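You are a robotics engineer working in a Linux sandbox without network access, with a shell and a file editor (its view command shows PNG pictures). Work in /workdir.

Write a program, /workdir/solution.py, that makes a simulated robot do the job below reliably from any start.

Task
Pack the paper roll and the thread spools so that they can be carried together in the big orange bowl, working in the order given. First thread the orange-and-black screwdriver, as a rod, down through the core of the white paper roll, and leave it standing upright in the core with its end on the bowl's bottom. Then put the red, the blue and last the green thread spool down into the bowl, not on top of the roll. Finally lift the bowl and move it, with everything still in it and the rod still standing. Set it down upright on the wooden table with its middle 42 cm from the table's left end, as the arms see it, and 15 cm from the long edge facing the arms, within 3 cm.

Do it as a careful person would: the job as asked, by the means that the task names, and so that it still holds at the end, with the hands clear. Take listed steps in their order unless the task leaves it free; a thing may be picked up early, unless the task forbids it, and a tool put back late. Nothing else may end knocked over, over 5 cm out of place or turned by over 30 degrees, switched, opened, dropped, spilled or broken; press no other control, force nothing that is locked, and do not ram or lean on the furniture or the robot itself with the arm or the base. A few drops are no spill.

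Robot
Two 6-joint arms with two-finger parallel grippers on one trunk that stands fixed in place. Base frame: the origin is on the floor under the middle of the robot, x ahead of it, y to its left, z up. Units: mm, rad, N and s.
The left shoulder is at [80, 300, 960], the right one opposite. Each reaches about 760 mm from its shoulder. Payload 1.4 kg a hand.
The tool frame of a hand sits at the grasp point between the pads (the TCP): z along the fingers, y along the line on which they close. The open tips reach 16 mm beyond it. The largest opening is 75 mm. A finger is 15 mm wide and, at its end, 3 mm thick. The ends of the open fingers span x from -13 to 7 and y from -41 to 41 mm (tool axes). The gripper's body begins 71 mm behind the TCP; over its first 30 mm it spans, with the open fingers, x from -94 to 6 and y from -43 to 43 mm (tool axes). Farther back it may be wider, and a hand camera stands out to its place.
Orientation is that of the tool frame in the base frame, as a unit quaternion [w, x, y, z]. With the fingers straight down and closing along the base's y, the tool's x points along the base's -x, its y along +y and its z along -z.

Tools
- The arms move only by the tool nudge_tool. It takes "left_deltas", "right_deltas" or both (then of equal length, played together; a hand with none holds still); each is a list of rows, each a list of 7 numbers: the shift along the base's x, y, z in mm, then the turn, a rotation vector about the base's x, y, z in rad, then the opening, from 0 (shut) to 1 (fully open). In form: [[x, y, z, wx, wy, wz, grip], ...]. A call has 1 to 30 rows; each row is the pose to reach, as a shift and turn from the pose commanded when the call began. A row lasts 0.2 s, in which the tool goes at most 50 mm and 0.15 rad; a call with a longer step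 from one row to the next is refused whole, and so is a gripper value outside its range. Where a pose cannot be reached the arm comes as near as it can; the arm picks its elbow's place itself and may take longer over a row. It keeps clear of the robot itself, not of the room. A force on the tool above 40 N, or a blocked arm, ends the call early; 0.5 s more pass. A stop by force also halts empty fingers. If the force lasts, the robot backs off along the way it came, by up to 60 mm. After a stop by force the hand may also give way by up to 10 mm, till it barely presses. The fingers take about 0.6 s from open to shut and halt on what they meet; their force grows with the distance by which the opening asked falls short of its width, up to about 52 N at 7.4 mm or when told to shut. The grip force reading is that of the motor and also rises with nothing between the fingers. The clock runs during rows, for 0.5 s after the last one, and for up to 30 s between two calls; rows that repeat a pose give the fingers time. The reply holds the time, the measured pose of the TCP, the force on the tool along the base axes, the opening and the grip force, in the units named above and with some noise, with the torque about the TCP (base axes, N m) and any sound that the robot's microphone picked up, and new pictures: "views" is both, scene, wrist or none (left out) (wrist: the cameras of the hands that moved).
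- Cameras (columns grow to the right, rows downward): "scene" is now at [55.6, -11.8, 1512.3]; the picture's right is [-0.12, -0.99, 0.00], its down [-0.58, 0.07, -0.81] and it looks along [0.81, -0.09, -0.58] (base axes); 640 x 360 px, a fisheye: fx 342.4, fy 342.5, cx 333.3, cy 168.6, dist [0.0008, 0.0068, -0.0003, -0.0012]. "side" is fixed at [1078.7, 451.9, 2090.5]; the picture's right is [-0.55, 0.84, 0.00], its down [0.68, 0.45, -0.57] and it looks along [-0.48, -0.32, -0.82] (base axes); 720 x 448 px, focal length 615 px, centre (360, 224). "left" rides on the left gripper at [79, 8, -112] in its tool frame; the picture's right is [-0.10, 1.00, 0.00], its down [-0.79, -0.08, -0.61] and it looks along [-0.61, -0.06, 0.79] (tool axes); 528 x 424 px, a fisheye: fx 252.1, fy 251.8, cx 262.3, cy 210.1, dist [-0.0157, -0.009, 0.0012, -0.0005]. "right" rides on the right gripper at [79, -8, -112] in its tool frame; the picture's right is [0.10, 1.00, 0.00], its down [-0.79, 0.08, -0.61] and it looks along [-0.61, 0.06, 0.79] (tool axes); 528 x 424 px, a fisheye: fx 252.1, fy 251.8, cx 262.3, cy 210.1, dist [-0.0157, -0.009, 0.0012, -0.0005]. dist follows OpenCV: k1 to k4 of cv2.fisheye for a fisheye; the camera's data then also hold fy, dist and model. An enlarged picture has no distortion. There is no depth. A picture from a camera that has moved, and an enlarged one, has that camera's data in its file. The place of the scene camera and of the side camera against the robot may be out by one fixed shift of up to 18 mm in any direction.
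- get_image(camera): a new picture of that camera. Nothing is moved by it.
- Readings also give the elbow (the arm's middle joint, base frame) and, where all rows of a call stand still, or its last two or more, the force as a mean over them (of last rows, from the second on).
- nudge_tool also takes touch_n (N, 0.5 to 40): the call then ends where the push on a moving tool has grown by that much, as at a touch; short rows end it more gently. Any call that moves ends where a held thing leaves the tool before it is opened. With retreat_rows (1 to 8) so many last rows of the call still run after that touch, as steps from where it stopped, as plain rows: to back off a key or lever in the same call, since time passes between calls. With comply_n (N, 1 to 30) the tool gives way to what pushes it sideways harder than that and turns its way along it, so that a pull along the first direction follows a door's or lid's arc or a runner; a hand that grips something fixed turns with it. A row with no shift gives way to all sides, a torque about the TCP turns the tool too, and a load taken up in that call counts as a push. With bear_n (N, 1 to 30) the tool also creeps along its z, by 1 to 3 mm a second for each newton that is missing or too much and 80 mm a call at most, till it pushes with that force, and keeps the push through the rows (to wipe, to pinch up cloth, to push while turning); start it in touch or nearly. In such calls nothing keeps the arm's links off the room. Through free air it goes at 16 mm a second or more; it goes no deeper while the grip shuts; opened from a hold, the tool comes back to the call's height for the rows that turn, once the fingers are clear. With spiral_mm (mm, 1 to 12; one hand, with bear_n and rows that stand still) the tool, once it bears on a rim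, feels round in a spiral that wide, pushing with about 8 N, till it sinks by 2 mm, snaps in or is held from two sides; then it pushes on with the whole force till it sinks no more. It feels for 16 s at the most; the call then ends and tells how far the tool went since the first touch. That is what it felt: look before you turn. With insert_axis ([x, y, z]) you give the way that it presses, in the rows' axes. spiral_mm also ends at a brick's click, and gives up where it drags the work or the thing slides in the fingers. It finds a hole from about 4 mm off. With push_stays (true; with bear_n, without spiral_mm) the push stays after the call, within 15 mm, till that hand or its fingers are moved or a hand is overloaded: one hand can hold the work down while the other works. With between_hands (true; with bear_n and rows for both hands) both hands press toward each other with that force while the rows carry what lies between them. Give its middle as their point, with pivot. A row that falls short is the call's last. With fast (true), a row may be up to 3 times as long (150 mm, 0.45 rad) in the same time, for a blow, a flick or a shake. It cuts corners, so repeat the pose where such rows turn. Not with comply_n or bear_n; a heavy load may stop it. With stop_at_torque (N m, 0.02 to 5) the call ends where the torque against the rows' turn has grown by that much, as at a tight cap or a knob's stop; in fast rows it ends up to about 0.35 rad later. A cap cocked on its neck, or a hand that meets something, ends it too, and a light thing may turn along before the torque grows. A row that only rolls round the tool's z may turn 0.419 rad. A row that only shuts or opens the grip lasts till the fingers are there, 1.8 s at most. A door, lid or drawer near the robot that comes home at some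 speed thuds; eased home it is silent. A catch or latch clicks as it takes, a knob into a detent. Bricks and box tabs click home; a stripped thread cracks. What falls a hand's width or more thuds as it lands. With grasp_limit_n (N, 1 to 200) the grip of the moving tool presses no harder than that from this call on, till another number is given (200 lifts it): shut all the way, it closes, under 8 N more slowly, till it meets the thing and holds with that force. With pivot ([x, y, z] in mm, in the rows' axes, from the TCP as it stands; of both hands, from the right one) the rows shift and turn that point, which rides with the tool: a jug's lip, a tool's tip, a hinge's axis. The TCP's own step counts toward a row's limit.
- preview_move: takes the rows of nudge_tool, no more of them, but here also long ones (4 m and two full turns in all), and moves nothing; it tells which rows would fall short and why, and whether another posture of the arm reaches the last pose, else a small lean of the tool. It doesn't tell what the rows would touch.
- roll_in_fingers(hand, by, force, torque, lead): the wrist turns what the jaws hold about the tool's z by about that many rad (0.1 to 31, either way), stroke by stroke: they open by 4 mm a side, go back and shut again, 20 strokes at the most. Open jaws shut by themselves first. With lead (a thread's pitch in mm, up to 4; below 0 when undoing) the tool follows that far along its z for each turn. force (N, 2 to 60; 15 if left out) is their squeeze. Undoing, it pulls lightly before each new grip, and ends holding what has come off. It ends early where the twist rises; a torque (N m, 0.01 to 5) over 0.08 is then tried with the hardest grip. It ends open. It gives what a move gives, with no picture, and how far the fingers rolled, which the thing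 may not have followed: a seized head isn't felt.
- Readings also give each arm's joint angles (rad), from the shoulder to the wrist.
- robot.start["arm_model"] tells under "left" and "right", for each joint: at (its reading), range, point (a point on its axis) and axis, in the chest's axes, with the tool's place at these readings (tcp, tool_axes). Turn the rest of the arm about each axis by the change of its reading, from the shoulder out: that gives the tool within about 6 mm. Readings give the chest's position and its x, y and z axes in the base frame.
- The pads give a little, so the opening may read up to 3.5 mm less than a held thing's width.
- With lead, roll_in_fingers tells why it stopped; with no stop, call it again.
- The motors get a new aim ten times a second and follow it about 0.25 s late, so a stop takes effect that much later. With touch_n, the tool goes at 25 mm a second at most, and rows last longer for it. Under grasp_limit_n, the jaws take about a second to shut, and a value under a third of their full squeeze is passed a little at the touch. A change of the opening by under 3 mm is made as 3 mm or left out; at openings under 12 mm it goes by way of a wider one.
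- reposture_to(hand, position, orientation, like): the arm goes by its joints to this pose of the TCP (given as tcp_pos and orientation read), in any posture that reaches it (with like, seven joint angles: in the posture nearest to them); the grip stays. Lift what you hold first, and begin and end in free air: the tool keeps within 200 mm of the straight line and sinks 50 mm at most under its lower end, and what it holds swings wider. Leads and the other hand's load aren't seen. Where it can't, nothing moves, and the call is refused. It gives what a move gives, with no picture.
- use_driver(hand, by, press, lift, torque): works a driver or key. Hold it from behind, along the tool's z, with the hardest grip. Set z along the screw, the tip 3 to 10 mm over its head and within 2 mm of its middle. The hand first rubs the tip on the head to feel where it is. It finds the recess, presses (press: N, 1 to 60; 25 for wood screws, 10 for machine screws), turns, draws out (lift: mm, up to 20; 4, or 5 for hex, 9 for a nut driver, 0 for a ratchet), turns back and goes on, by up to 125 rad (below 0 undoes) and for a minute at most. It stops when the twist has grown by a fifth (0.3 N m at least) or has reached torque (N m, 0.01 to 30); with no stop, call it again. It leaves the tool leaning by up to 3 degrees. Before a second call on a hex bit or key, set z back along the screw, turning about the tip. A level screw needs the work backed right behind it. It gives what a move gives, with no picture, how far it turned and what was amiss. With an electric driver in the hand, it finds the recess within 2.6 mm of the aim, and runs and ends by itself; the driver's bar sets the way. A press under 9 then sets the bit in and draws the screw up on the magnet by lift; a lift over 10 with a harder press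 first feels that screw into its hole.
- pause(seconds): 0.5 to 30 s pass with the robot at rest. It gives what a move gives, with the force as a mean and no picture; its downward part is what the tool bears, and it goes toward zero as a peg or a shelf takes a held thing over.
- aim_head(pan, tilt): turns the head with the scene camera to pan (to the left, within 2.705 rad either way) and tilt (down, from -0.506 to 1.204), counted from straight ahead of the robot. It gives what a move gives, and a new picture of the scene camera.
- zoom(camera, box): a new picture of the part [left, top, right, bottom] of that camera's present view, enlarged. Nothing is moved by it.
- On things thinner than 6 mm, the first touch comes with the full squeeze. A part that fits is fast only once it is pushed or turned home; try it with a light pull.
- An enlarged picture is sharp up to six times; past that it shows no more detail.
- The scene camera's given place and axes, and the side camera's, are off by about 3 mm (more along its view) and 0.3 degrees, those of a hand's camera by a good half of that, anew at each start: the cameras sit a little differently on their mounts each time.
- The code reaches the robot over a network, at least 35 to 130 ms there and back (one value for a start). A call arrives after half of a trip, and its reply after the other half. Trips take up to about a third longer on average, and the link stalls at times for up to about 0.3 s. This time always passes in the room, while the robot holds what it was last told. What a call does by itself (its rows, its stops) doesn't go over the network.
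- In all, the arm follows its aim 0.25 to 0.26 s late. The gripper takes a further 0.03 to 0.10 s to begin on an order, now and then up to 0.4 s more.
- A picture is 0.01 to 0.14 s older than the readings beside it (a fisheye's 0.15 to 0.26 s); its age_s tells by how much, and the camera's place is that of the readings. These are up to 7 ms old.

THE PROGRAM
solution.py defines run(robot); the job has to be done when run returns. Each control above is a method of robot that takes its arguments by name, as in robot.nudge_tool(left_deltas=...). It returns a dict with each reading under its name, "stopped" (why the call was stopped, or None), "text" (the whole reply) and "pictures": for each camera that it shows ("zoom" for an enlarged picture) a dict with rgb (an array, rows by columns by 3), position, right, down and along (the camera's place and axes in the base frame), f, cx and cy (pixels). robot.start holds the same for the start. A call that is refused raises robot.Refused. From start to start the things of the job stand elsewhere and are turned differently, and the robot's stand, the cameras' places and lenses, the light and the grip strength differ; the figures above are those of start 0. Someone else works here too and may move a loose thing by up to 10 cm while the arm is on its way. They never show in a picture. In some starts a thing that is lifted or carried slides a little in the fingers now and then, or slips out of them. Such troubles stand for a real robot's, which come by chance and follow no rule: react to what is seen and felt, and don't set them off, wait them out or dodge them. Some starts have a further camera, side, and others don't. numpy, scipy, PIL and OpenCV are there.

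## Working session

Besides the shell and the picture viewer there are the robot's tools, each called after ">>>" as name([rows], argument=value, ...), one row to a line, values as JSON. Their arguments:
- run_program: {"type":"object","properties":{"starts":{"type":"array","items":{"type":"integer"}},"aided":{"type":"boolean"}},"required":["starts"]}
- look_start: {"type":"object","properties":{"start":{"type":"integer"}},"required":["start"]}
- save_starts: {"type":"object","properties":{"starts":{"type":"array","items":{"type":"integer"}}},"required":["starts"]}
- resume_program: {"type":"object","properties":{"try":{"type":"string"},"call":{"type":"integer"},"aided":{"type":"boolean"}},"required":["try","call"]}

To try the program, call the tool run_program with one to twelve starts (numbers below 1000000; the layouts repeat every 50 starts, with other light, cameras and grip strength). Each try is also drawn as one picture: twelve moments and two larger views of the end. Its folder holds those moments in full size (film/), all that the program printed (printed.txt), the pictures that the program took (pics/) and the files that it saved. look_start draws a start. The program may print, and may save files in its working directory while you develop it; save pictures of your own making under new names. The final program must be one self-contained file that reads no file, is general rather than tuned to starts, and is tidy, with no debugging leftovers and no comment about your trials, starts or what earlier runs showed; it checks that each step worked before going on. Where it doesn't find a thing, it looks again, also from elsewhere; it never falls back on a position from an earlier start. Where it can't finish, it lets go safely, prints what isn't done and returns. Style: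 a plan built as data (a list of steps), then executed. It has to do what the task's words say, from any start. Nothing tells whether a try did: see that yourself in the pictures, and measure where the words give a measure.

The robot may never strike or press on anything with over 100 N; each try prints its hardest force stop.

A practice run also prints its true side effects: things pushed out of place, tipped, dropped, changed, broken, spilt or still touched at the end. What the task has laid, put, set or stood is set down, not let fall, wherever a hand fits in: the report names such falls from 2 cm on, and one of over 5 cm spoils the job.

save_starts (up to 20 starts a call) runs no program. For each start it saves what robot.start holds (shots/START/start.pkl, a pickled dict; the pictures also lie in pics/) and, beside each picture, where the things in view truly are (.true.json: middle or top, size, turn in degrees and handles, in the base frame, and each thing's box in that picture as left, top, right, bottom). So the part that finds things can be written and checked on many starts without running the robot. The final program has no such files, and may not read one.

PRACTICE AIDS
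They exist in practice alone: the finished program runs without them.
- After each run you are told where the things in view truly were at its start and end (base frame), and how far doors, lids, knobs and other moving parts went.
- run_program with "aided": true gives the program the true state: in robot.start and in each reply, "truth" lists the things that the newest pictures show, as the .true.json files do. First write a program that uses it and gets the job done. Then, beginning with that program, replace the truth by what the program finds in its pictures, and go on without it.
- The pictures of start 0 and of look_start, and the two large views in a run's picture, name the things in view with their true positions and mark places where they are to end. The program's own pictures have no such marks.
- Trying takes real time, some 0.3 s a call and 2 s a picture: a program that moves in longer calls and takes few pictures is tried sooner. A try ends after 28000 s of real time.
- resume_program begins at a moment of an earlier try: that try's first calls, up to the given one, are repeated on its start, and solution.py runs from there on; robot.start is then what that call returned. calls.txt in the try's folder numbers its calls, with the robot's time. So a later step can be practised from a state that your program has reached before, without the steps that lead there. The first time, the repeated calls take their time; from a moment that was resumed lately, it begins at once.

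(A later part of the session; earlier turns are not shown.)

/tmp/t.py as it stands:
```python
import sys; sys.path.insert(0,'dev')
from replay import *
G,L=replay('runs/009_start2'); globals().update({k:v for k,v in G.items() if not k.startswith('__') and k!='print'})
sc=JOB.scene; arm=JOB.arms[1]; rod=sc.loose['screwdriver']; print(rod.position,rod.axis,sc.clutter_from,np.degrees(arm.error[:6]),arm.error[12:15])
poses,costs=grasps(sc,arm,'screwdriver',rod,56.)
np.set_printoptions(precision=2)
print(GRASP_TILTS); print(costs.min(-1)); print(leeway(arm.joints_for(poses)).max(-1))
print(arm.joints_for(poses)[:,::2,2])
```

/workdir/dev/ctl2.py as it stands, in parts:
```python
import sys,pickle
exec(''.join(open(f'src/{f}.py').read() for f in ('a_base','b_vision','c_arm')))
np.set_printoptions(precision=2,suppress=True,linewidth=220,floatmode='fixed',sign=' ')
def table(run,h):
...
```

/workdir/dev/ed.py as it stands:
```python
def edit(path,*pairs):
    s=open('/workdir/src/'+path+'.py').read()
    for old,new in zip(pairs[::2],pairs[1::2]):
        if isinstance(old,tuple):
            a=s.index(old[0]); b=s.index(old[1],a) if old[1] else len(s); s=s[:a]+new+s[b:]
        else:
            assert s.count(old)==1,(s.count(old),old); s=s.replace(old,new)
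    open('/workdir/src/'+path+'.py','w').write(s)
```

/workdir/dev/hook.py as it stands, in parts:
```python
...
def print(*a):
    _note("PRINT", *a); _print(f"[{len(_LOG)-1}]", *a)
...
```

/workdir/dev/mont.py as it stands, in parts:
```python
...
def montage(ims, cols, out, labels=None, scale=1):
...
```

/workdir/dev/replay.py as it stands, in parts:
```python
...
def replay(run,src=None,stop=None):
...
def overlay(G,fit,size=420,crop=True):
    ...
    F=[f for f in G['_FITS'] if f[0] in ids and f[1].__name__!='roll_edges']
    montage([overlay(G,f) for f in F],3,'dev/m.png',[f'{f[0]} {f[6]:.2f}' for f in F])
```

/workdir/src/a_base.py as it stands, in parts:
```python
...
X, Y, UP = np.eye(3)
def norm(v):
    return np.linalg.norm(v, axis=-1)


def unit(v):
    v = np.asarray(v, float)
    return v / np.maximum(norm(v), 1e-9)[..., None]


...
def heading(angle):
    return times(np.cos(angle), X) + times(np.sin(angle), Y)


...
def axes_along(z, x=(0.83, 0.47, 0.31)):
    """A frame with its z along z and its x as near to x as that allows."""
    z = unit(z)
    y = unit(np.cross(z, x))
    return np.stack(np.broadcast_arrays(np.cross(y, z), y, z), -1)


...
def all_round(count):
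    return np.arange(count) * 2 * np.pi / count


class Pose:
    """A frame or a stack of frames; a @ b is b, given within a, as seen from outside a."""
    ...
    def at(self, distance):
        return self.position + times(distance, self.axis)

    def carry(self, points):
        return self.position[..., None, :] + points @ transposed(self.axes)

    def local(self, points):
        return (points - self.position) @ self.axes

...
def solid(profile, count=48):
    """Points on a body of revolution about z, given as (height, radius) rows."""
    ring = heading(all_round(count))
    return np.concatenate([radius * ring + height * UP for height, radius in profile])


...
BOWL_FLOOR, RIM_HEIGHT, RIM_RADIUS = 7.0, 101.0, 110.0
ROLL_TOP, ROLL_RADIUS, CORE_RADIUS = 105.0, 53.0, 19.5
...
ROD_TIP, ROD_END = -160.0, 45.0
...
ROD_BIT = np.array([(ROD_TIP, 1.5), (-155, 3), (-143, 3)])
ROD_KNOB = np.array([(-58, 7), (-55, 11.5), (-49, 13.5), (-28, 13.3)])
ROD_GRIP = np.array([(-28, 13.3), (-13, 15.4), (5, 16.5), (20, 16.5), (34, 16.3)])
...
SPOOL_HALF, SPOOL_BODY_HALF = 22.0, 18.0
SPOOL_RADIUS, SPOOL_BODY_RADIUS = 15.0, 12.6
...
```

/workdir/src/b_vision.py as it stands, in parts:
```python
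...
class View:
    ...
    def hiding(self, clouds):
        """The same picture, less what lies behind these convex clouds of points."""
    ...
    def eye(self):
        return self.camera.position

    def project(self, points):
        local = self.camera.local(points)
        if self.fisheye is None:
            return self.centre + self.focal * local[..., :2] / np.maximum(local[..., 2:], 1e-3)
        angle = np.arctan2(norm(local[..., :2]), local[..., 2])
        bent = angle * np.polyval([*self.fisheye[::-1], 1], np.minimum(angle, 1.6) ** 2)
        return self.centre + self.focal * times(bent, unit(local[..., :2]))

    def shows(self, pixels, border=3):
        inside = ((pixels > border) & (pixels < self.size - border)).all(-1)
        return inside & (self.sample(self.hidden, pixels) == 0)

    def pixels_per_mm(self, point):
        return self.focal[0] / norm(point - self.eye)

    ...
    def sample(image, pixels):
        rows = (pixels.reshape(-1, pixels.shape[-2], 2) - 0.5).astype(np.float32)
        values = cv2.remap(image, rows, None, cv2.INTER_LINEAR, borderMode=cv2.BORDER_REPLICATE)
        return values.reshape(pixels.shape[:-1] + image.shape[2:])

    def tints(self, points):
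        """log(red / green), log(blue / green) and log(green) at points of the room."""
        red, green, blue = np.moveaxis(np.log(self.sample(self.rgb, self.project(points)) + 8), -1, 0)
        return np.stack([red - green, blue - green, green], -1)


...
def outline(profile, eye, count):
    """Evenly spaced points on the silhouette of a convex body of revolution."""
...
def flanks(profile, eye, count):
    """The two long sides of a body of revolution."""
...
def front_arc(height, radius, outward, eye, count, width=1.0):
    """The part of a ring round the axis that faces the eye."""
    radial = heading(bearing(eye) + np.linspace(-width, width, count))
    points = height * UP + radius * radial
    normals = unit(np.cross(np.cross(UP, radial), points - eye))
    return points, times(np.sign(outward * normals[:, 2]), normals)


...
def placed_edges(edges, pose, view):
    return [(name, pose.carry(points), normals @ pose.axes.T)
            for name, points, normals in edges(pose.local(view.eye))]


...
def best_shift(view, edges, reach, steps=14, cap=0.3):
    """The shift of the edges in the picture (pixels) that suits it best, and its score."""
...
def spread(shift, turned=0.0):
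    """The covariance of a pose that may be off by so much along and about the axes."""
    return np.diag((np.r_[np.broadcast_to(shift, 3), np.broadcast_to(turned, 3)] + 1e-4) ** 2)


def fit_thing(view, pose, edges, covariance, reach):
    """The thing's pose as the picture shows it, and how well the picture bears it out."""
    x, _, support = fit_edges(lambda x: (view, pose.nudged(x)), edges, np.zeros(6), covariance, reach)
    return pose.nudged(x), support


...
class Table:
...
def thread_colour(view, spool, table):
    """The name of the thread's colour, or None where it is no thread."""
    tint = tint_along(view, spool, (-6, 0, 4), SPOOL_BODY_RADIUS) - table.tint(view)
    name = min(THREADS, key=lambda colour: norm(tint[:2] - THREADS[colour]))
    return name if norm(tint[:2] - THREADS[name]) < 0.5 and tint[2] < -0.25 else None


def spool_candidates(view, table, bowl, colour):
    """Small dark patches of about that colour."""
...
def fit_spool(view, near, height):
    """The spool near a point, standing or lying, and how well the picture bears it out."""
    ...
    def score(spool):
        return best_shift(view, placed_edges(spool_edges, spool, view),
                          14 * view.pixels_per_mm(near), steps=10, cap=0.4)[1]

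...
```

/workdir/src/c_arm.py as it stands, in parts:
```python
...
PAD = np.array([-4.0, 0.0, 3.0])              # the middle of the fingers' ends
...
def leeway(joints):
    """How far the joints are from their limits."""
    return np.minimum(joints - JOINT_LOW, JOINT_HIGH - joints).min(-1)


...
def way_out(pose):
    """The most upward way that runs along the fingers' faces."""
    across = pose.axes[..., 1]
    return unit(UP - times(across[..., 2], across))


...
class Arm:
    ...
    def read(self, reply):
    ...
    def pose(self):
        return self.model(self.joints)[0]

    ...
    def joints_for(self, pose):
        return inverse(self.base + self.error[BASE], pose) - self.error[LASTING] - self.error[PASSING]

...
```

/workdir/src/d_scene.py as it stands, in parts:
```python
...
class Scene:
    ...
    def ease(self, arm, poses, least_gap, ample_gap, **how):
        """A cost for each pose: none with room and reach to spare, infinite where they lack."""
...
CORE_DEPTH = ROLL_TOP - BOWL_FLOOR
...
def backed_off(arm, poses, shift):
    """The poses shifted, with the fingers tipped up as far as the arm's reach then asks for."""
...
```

```bash
cd /workdir && cat >> /tmp/t.py <<'EOF'
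print(sc.ease(arm,poses,3,18,opening=56.,ignore=('table','screwdriver'))[:,:,[0,4]].transpose(0,2,1))
print((poses.carry(PAD[None])[...,0,2]-rod.position[2])[:,:,[0,4]].transpose(0,2,1))
print(leeway(arm.joints_for(backed_off(arm,poses,60*way_out(poses))))[:,:,[0,4]].transpose(0,2,1))
EOF
python3 /tmp/t.py | tail -15
```

```text
[[[ inf  inf  inf  inf  inf  inf  inf 1.62 0.72 0.08 0.08 0.23 0.49  inf  inf  inf  inf  inf]
  [ inf  inf  inf  inf  inf  inf  inf  inf  inf  inf  inf  inf  inf  inf  inf  inf  inf  inf]]

 [[ inf  inf  inf  inf  inf  inf  inf  inf  inf  inf  inf  inf  inf  inf  inf  inf  inf  inf]
  [ inf  inf  inf 1.96 0.82 0.27 0.04 0.45  inf  inf  inf  inf  inf  inf  inf  inf  inf  inf]]]
[[[14.69  4.69  5.17  5.54  5.79  5.92  5.91  5.78  6.68  7.44  8.06  8.54  8.86  9.02  9.03  8.89  8.58 18.65]
  [14.69  4.69  5.17  5.54  5.79  5.92  5.91  5.78  6.68  7.44  8.06  8.54  8.86  9.02  9.03  8.89  8.58 18.65]]

 [[14.69  4.69  5.17  5.54  5.79  5.92  5.91  5.78  6.68  7.44  8.06  8.54  8.86  9.02  9.03  8.89  8.58 18.65]
  [14.69  4.69  5.17  5.54  5.79  5.92  5.91  5.78  6.68  7.44  8.06  8.54  8.86  9.02  9.03  8.89  8.58 18.65]]]
[[[-0.1  -0.01  0.    0.   -0.01 -0.02 -0.05 -0.1  -0.26 -0.26 -0.27 -0.31 -0.36 -0.42 -0.5  -0.61 -0.75 -0.94]
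  [-0.49 -0.47 -0.46 -0.46 -0.46 -0.47 -0.48 -0.49 -0.5  -0.52 -0.54 -0.57 -0.61 -0.65 -0.71 -0.78 -0.87 -1.01]]

 [[-0.51 -0.48 -0.47 -0.46 -0.46 -0.46 -0.46 -0.46 -0.47 -0.48 -0.5  -0.52 -0.55 -0.58 -0.63 -0.69 -0.78 -0.91]
  [-0.26 -0.26 -0.26 -0.13 -0.06 -0.03 -0.02 -0.02 -0.03 -0.06 -0.11 -0.19 -0.27 -0.32 -0.38 -0.47 -0.6  -0.8 ]]]
```

```bash
cd /workdir && cat > /tmp/t.py <<'EOF'
import sys; sys.path.insert(0,'dev')
from replay import *
rows=[]
for run,calls in (('008_start5',(96,122,147)),('009_start0',(101,150)),('009_start3',(133,158))):
    G,L=replay('runs/'+run); globals().update({k:v for k,v in G.items() if not k.startswith('__') and k!='print'})
    for f in G['_FITS']:
        if f[0] in calls:
            v,b=f[4],f[5]
            v=v.hiding([b.carry(solid([(7,55),(105,55)]))])
            r=np.arange(55,95,1.0); th=all_round(360)
            P=b.carry((r[:,None,None]*heading(th)+62*UP).reshape(-1,3)).reshape(len(r),360,3)
            px=v.project(P); rgb=v.sample(v.rgb,px); t=v.tints(P); ok=v.shows(px)
            med=np.median(t[ok],0); print(run,f[0],med.round(2)*100)
            a=255*(rgb/255)**0.6; d1=np.clip((med[0]-t[...,0])*400,0,255); d2=np.clip((t[...,1]-med[1])*600,0,255)
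            a[~ok]*=0.3
            im=np.concatenate([a,np.stack([d1,d2,d2*0],-1)*ok[...,None]],1).astype(np.uint8)
            rows.append(cv2.resize(im,None,fx=1.8,fy=2)); 
montage(rows,1,'dev/m.png')
EOF
python3 /tmp/t.py
```

```text
<function run at 0x7f25f8c747c0> 96 [ 87. -67. 448.]
<function run at 0x7f25f8c747c0> 122 [ 85. -64. 458.]
<function run at 0x7f25f8c747c0> 147 [ 81. -57. 448.]
<function run at 0x7f25f6042660> 101 [ 82. -47. 367.]
<function run at 0x7f25f6042660> 150 [ 72. -32. 384.]
<function run at 0x7f25f5f13e20> 133 [ 94. -67. 392.]
<function run at 0x7f25f5f13e20> 158 [ 90. -65. 393.]
```

View /workdir/dev/m.png

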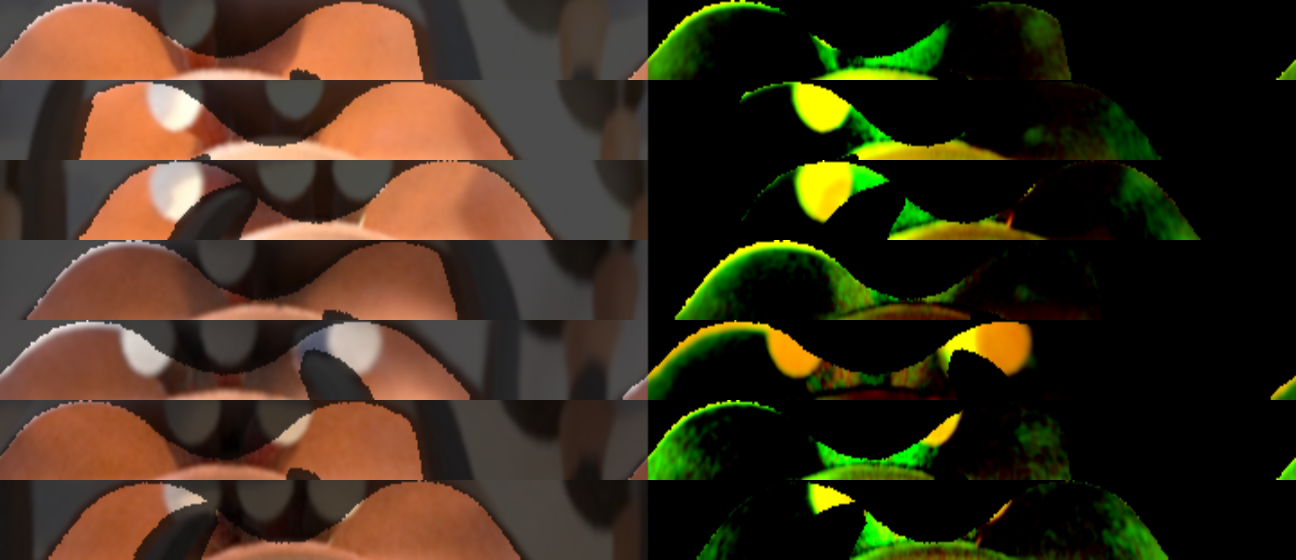

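```bash
cd /workdir && cat > /tmp/e3.py <<'EOF'
import sys; sys.path.insert(0,'dev')
from ed import edit
edit('b_vision',
("def rod_edges(eye):","def placed_edges("),
'''def handle_edges(eye):
    return [("grey", *flanks(ROD_GRIP, eye, 14)),
            ("orange", *flanks(ROD_KNOB[1:], eye, 5)),
            ("grey", *front_arc(*ROD_GRIP[0], -1, eye, 8)),
            ("grey", *front_arc(*ROD_GRIP[-1], 1, eye, 8))]


def rod_edges(eye):
    return handle_edges(eye) + [("dark", *outline(ROD_BIT, eye, 12))]


def caps_edges(eye):
    """A spool's flanges, of which only the nearer shows from along its axis."""
    ends = (1, -1) if abs(unit(eye)[2]) < 0.6 else (np.sign(eye[2]),)
    return [("pale", *outline([(end * h, SPOOL_RADIUS) for h in (SPOOL_BODY_HALF, SPOOL_HALF)], eye, 24))
            for end in ends]


''',
'''    cap = [(np.copysign(h, eye[2]), SPOOL_RADIUS) for h in (SPOOL_BODY_HALF, SPOOL_HALF)]
''','''    cap = [(np.copysign(h, eye[2]), SPOOL_RADIUS) for h in (SPOOL_BODY_HALF, SPOOL_HALF)]
''',
'''# ---------------------------------------------------------------- finding things
''','''def likeness(view, pose, edges, reach):
    """A quick score for the thing being within reach (mm) of this pose."""
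    return best_shift(view, placed_edges(edges, pose, view), reach * view.pixels_per_mm(pose.position),
                      steps=int(np.clip(reach, 5, 10)), cap=0.4)[1]


# ---------------------------------------------------------------- finding things
''',
("    def score(spool):","    fits = [fit_thing(view, guess(SPOOL_HALF"),
'''    lying = max((guess(SPOOL_RADIUS, heading(a)) for a in all_round(24)[:12]),
                key=lambda spool: likeness(view, spool, spool_edges, 14))
''',
("def find_spool(view",None),
'''def find_spool(view, table, bowl, colour):
    """The spool of that colour on the table, or None."""
    fits = [fit_spool(view, near, table.height) for near in spool_candidates(view, table, bowl, colour)]
    fits = [(spool, support) for spool, support in fits
            if support > 0.6 and thread_colour(view, spool, table) == colour]
    return max(fits, key=lambda fit: fit[1])[0] if fits else None


def find_standing_rod(view, roll):
    """The screwdriver as it leans in the roll's core with its tip on the bowl's bottom, or None."""
    def standing(direction, lean):
        axis = unit(UP + lean * heading(direction))
        at_mouth = roll.at(ROLL_TOP) + min(90 * lean, CORE_RADIUS - 3) * heading(direction)
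        return Pose(at_mouth + (-ROD_TIP - CORE_DEPTH / axis[2]) * axis, axes_along(axis))

    guesses = [standing(0, 0)] + [standing(*how) for how in itertools.product(all_round(10), (0.14, 0.27))]
    guesses.sort(key=lambda rod: -likeness(view, rod, handle_edges, 6))
    rod, support = max((fit_thing(view, guess, handle_edges, spread((6, 6, 1.5), (0.08, 0.08, 0)), 6)
                        for guess in guesses[:3]), key=lambda fit: fit[1])
    at_mouth = roll.local(rod.at(ROD_TIP + CORE_DEPTH))
    return rod if support > 0.35 and norm(at_mouth[:2]) < CORE_RADIUS + 6 else None


def spools_in_gap(view, bowl):
    """The spools that show between the roll and the bowl's wall, standing or lying."""
    guesses = [bowl @ Pose(GAP_RADIUS * heading(around) + height * UP, axes_along(axis))
               for around in all_round(36)
               for height, axis in ((GAP_STANDING, UP), (GAP_LYING, heading(around + np.pi / 2)))]
    scores = [likeness(view, guess, caps_edges, 7) for guess in guesses]
    spools = []
    for index in np.argsort(scores)[::-1]:
        if scores[index] > 0.3 and all(norm(guesses[index].position - s.position) > 27 for s in spools):
            spool, support = fit_thing(view, guesses[index], caps_edges, spread(5, 0.15), 7)
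            print(' %d:%.2f/%.2f'%(index,scores[index],support),bowl.local(spool.position).round(),end='')
            if support > 0.6:
                spools.append(spool)
    return spools

''')
edit('a_base',"ROLL_TOP, ROLL_RADIUS, CORE_RADIUS = 105.0, 53.0, 19.5\n","ROLL_TOP, ROLL_RADIUS, CORE_RADIUS = 105.0, 53.0, 19.5\nCORE_DEPTH = ROLL_TOP - BOWL_FLOOR\n",
"# The threads' log","# Where a spool's middle comes to rest between the roll and the bowl's wall.\nGAP_RADIUS, GAP_STANDING, GAP_LYING = 68.0, 52.0, 38.0\n# The threads' log")
edit('d_scene',"CORE_DEPTH = ROLL_TOP - BOWL_FLOOR\n","")
EOF
python3 /tmp/e3.py; cat > /tmp/t.py <<'EOF'
import sys,time; sys.path.insert(0,'dev')
from replay import *
exec(''.join(open(f'src/{f}.py').read() for f in ('a_base','b_vision')))
np.set_printoptions(precision=2,suppress=True,linewidth=190)
ims=[]
for run_,calls,hc in (('008_start5',(96,122,147),(72,172)),('009_start0',(101,126,150),(79,173)),('009_start3',(107,133,158),(160,)),('009_start1',(),(77,))):
    G,L=replay('runs/'+run_)
    for f in G['_FITS']:
        v,b=f[4],f[5]
        if f[0] in calls:
            rod_=G['JOB'].scene.packed['screwdriver']
            v=v.hiding([b.carry(solid([(105,55)]))]); print(run_,f[0],end=''); t=time.time(); s=spools_in_gap(v,b); print(' ->',len(s),round(time.time()-t,1))
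    done=set()
    for f in G['_FITS']:
        v,b=f[4],f[5]
        if f[0] in hc and f[0] not in done and v.fisheye is None:
            done.add(f[0]); r=find_standing_rod(v,b); print(run_,f[0],'rod',r and (b.local(r.at(-57)),b.local(r.at(-160)),r.axis))
            if r: ims.append(overlay(G,(0,handle_edges,v,r,v,r,0),330))
            print('   head',end=''); spools_in_gap(v.hiding([b.carry(solid([(105,55)]))]),b); print()
montage(ims,4,'dev/m.png')
EOF
python3 /tmp/t.py
```

```text
008_start5 96 22:0.71/0.79 [-20.  66.  53.] -> 1 0.1
008_start5 122 20:0.76/0.83 [-14.  66.  50.] 13:0.68/0.58 [29. 55. 36.] 15:0.65/0.67 [24. 58. 42.] 32:0.55/0.71 [-63.  22.  52.] -> 3 0.1
008_start5 147 40:0.82/0.92 [-64. -21.  51.] 20:0.65/0.80 [-15.  66.  49.] 32:0.60/0.75 [-63.  22.  52.] 13:0.35/0.48 [31. 62. 36.] 15:0.34/0.50 [25. 66. 41.] -> 3 0.1
008_start5 72 rod (array([ 10.7,   4.6, 110.1]), array([  2.4, -12.6,   8.9]), array([0.1, 0.2, 1. ]))
   head
008_start5 172 rod (array([ 14.7,   6.4, 108.9]), array([ 9.4, -4.8,  6.6]), array([0.1, 0.1, 1. ]))
   head 32:0.73/0.83 [-64.  19.  51.] 38:0.73/0.67 [-65. -17.  53.]
009_start0 101 24:0.74/0.79 [-40.  54.  50.] -> 1 0.1
009_start0 126 38:0.95/1.00 [-67. -13.  52.] 26:0.54/0.74 [-42.  53.  53.] -> 2 0.1
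009_start0 150 18:0.79/0.79 [ 3. 70. 54.] 24:0.77/0.79 [-39.  56.  53.] 40:0.67/1.06 [-65. -17.  46.] 34:0.38/0.56 [-70.  12.  51.] 47:0.32/0.58 [-42. -50.  38.] 2:0.31/0.71 [62.  8. 51.] -> 4 0.1
009_start0 79 rod (array([ 17. ,   7.8, 109. ]), array([9. , 1. , 6.6]), array([0.1, 0.1, 1. ]))
   head 56:0.32/0.32 [ 10. -65.  50.]
009_start0 173 rod (array([ 15.7,   8.5, 108.9]), array([8.2, 1.4, 6.4]), array([0.1, 0.1, 1. ]))
   head 26:0.80/0.83 [-42.  52.  53.] 19:0.78/0.50 [ 4. 63. 40.] 16:0.74/1.00 [ 8. 69. 49.] 38:0.61/0.79 [-68. -11.  51.] 56:0.33/0.25 [ 10. -65.  50.] 54:0.32/0.33 [  2. -65.  54.]
009_start3 107 30:0.79/0.96 [-59.  33.  52.] -> 1 0.1
009_start3 133 30:0.81/0.83 [-59.  32.  52.] 22:0.80/0.92 [-22.  65.  51.] -> 2 0.1
009_start3 158 36:0.92/1.00 [-67.  -2.  52.] 30:0.78/0.96 [-59.  35.  51.] 22:0.42/0.73 [-25.  62.  50.] -> 3 0.1
009_start3 160 rod (array([ 14.5,   9.9, 109.2]), array([4.4, 0.6, 7.1]), array([0.1, 0.1, 1. ]))
   head 36:0.83/0.83 [-68.  -3.  53.] 30:0.81/0.83 [-59.  33.  52.] 22:0.79/0.79 [-26.  61.  50.] 15:0.47/0.58 [22. 56. 37.] 17:0.44/0.71 [16. 59. 42.]
009_start1 77 rod (array([ 11.5,   9.3, 105.3]), array([-5.6, -4.6,  4.7]), array([0.2, 0.1, 1. ]))
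   head
```

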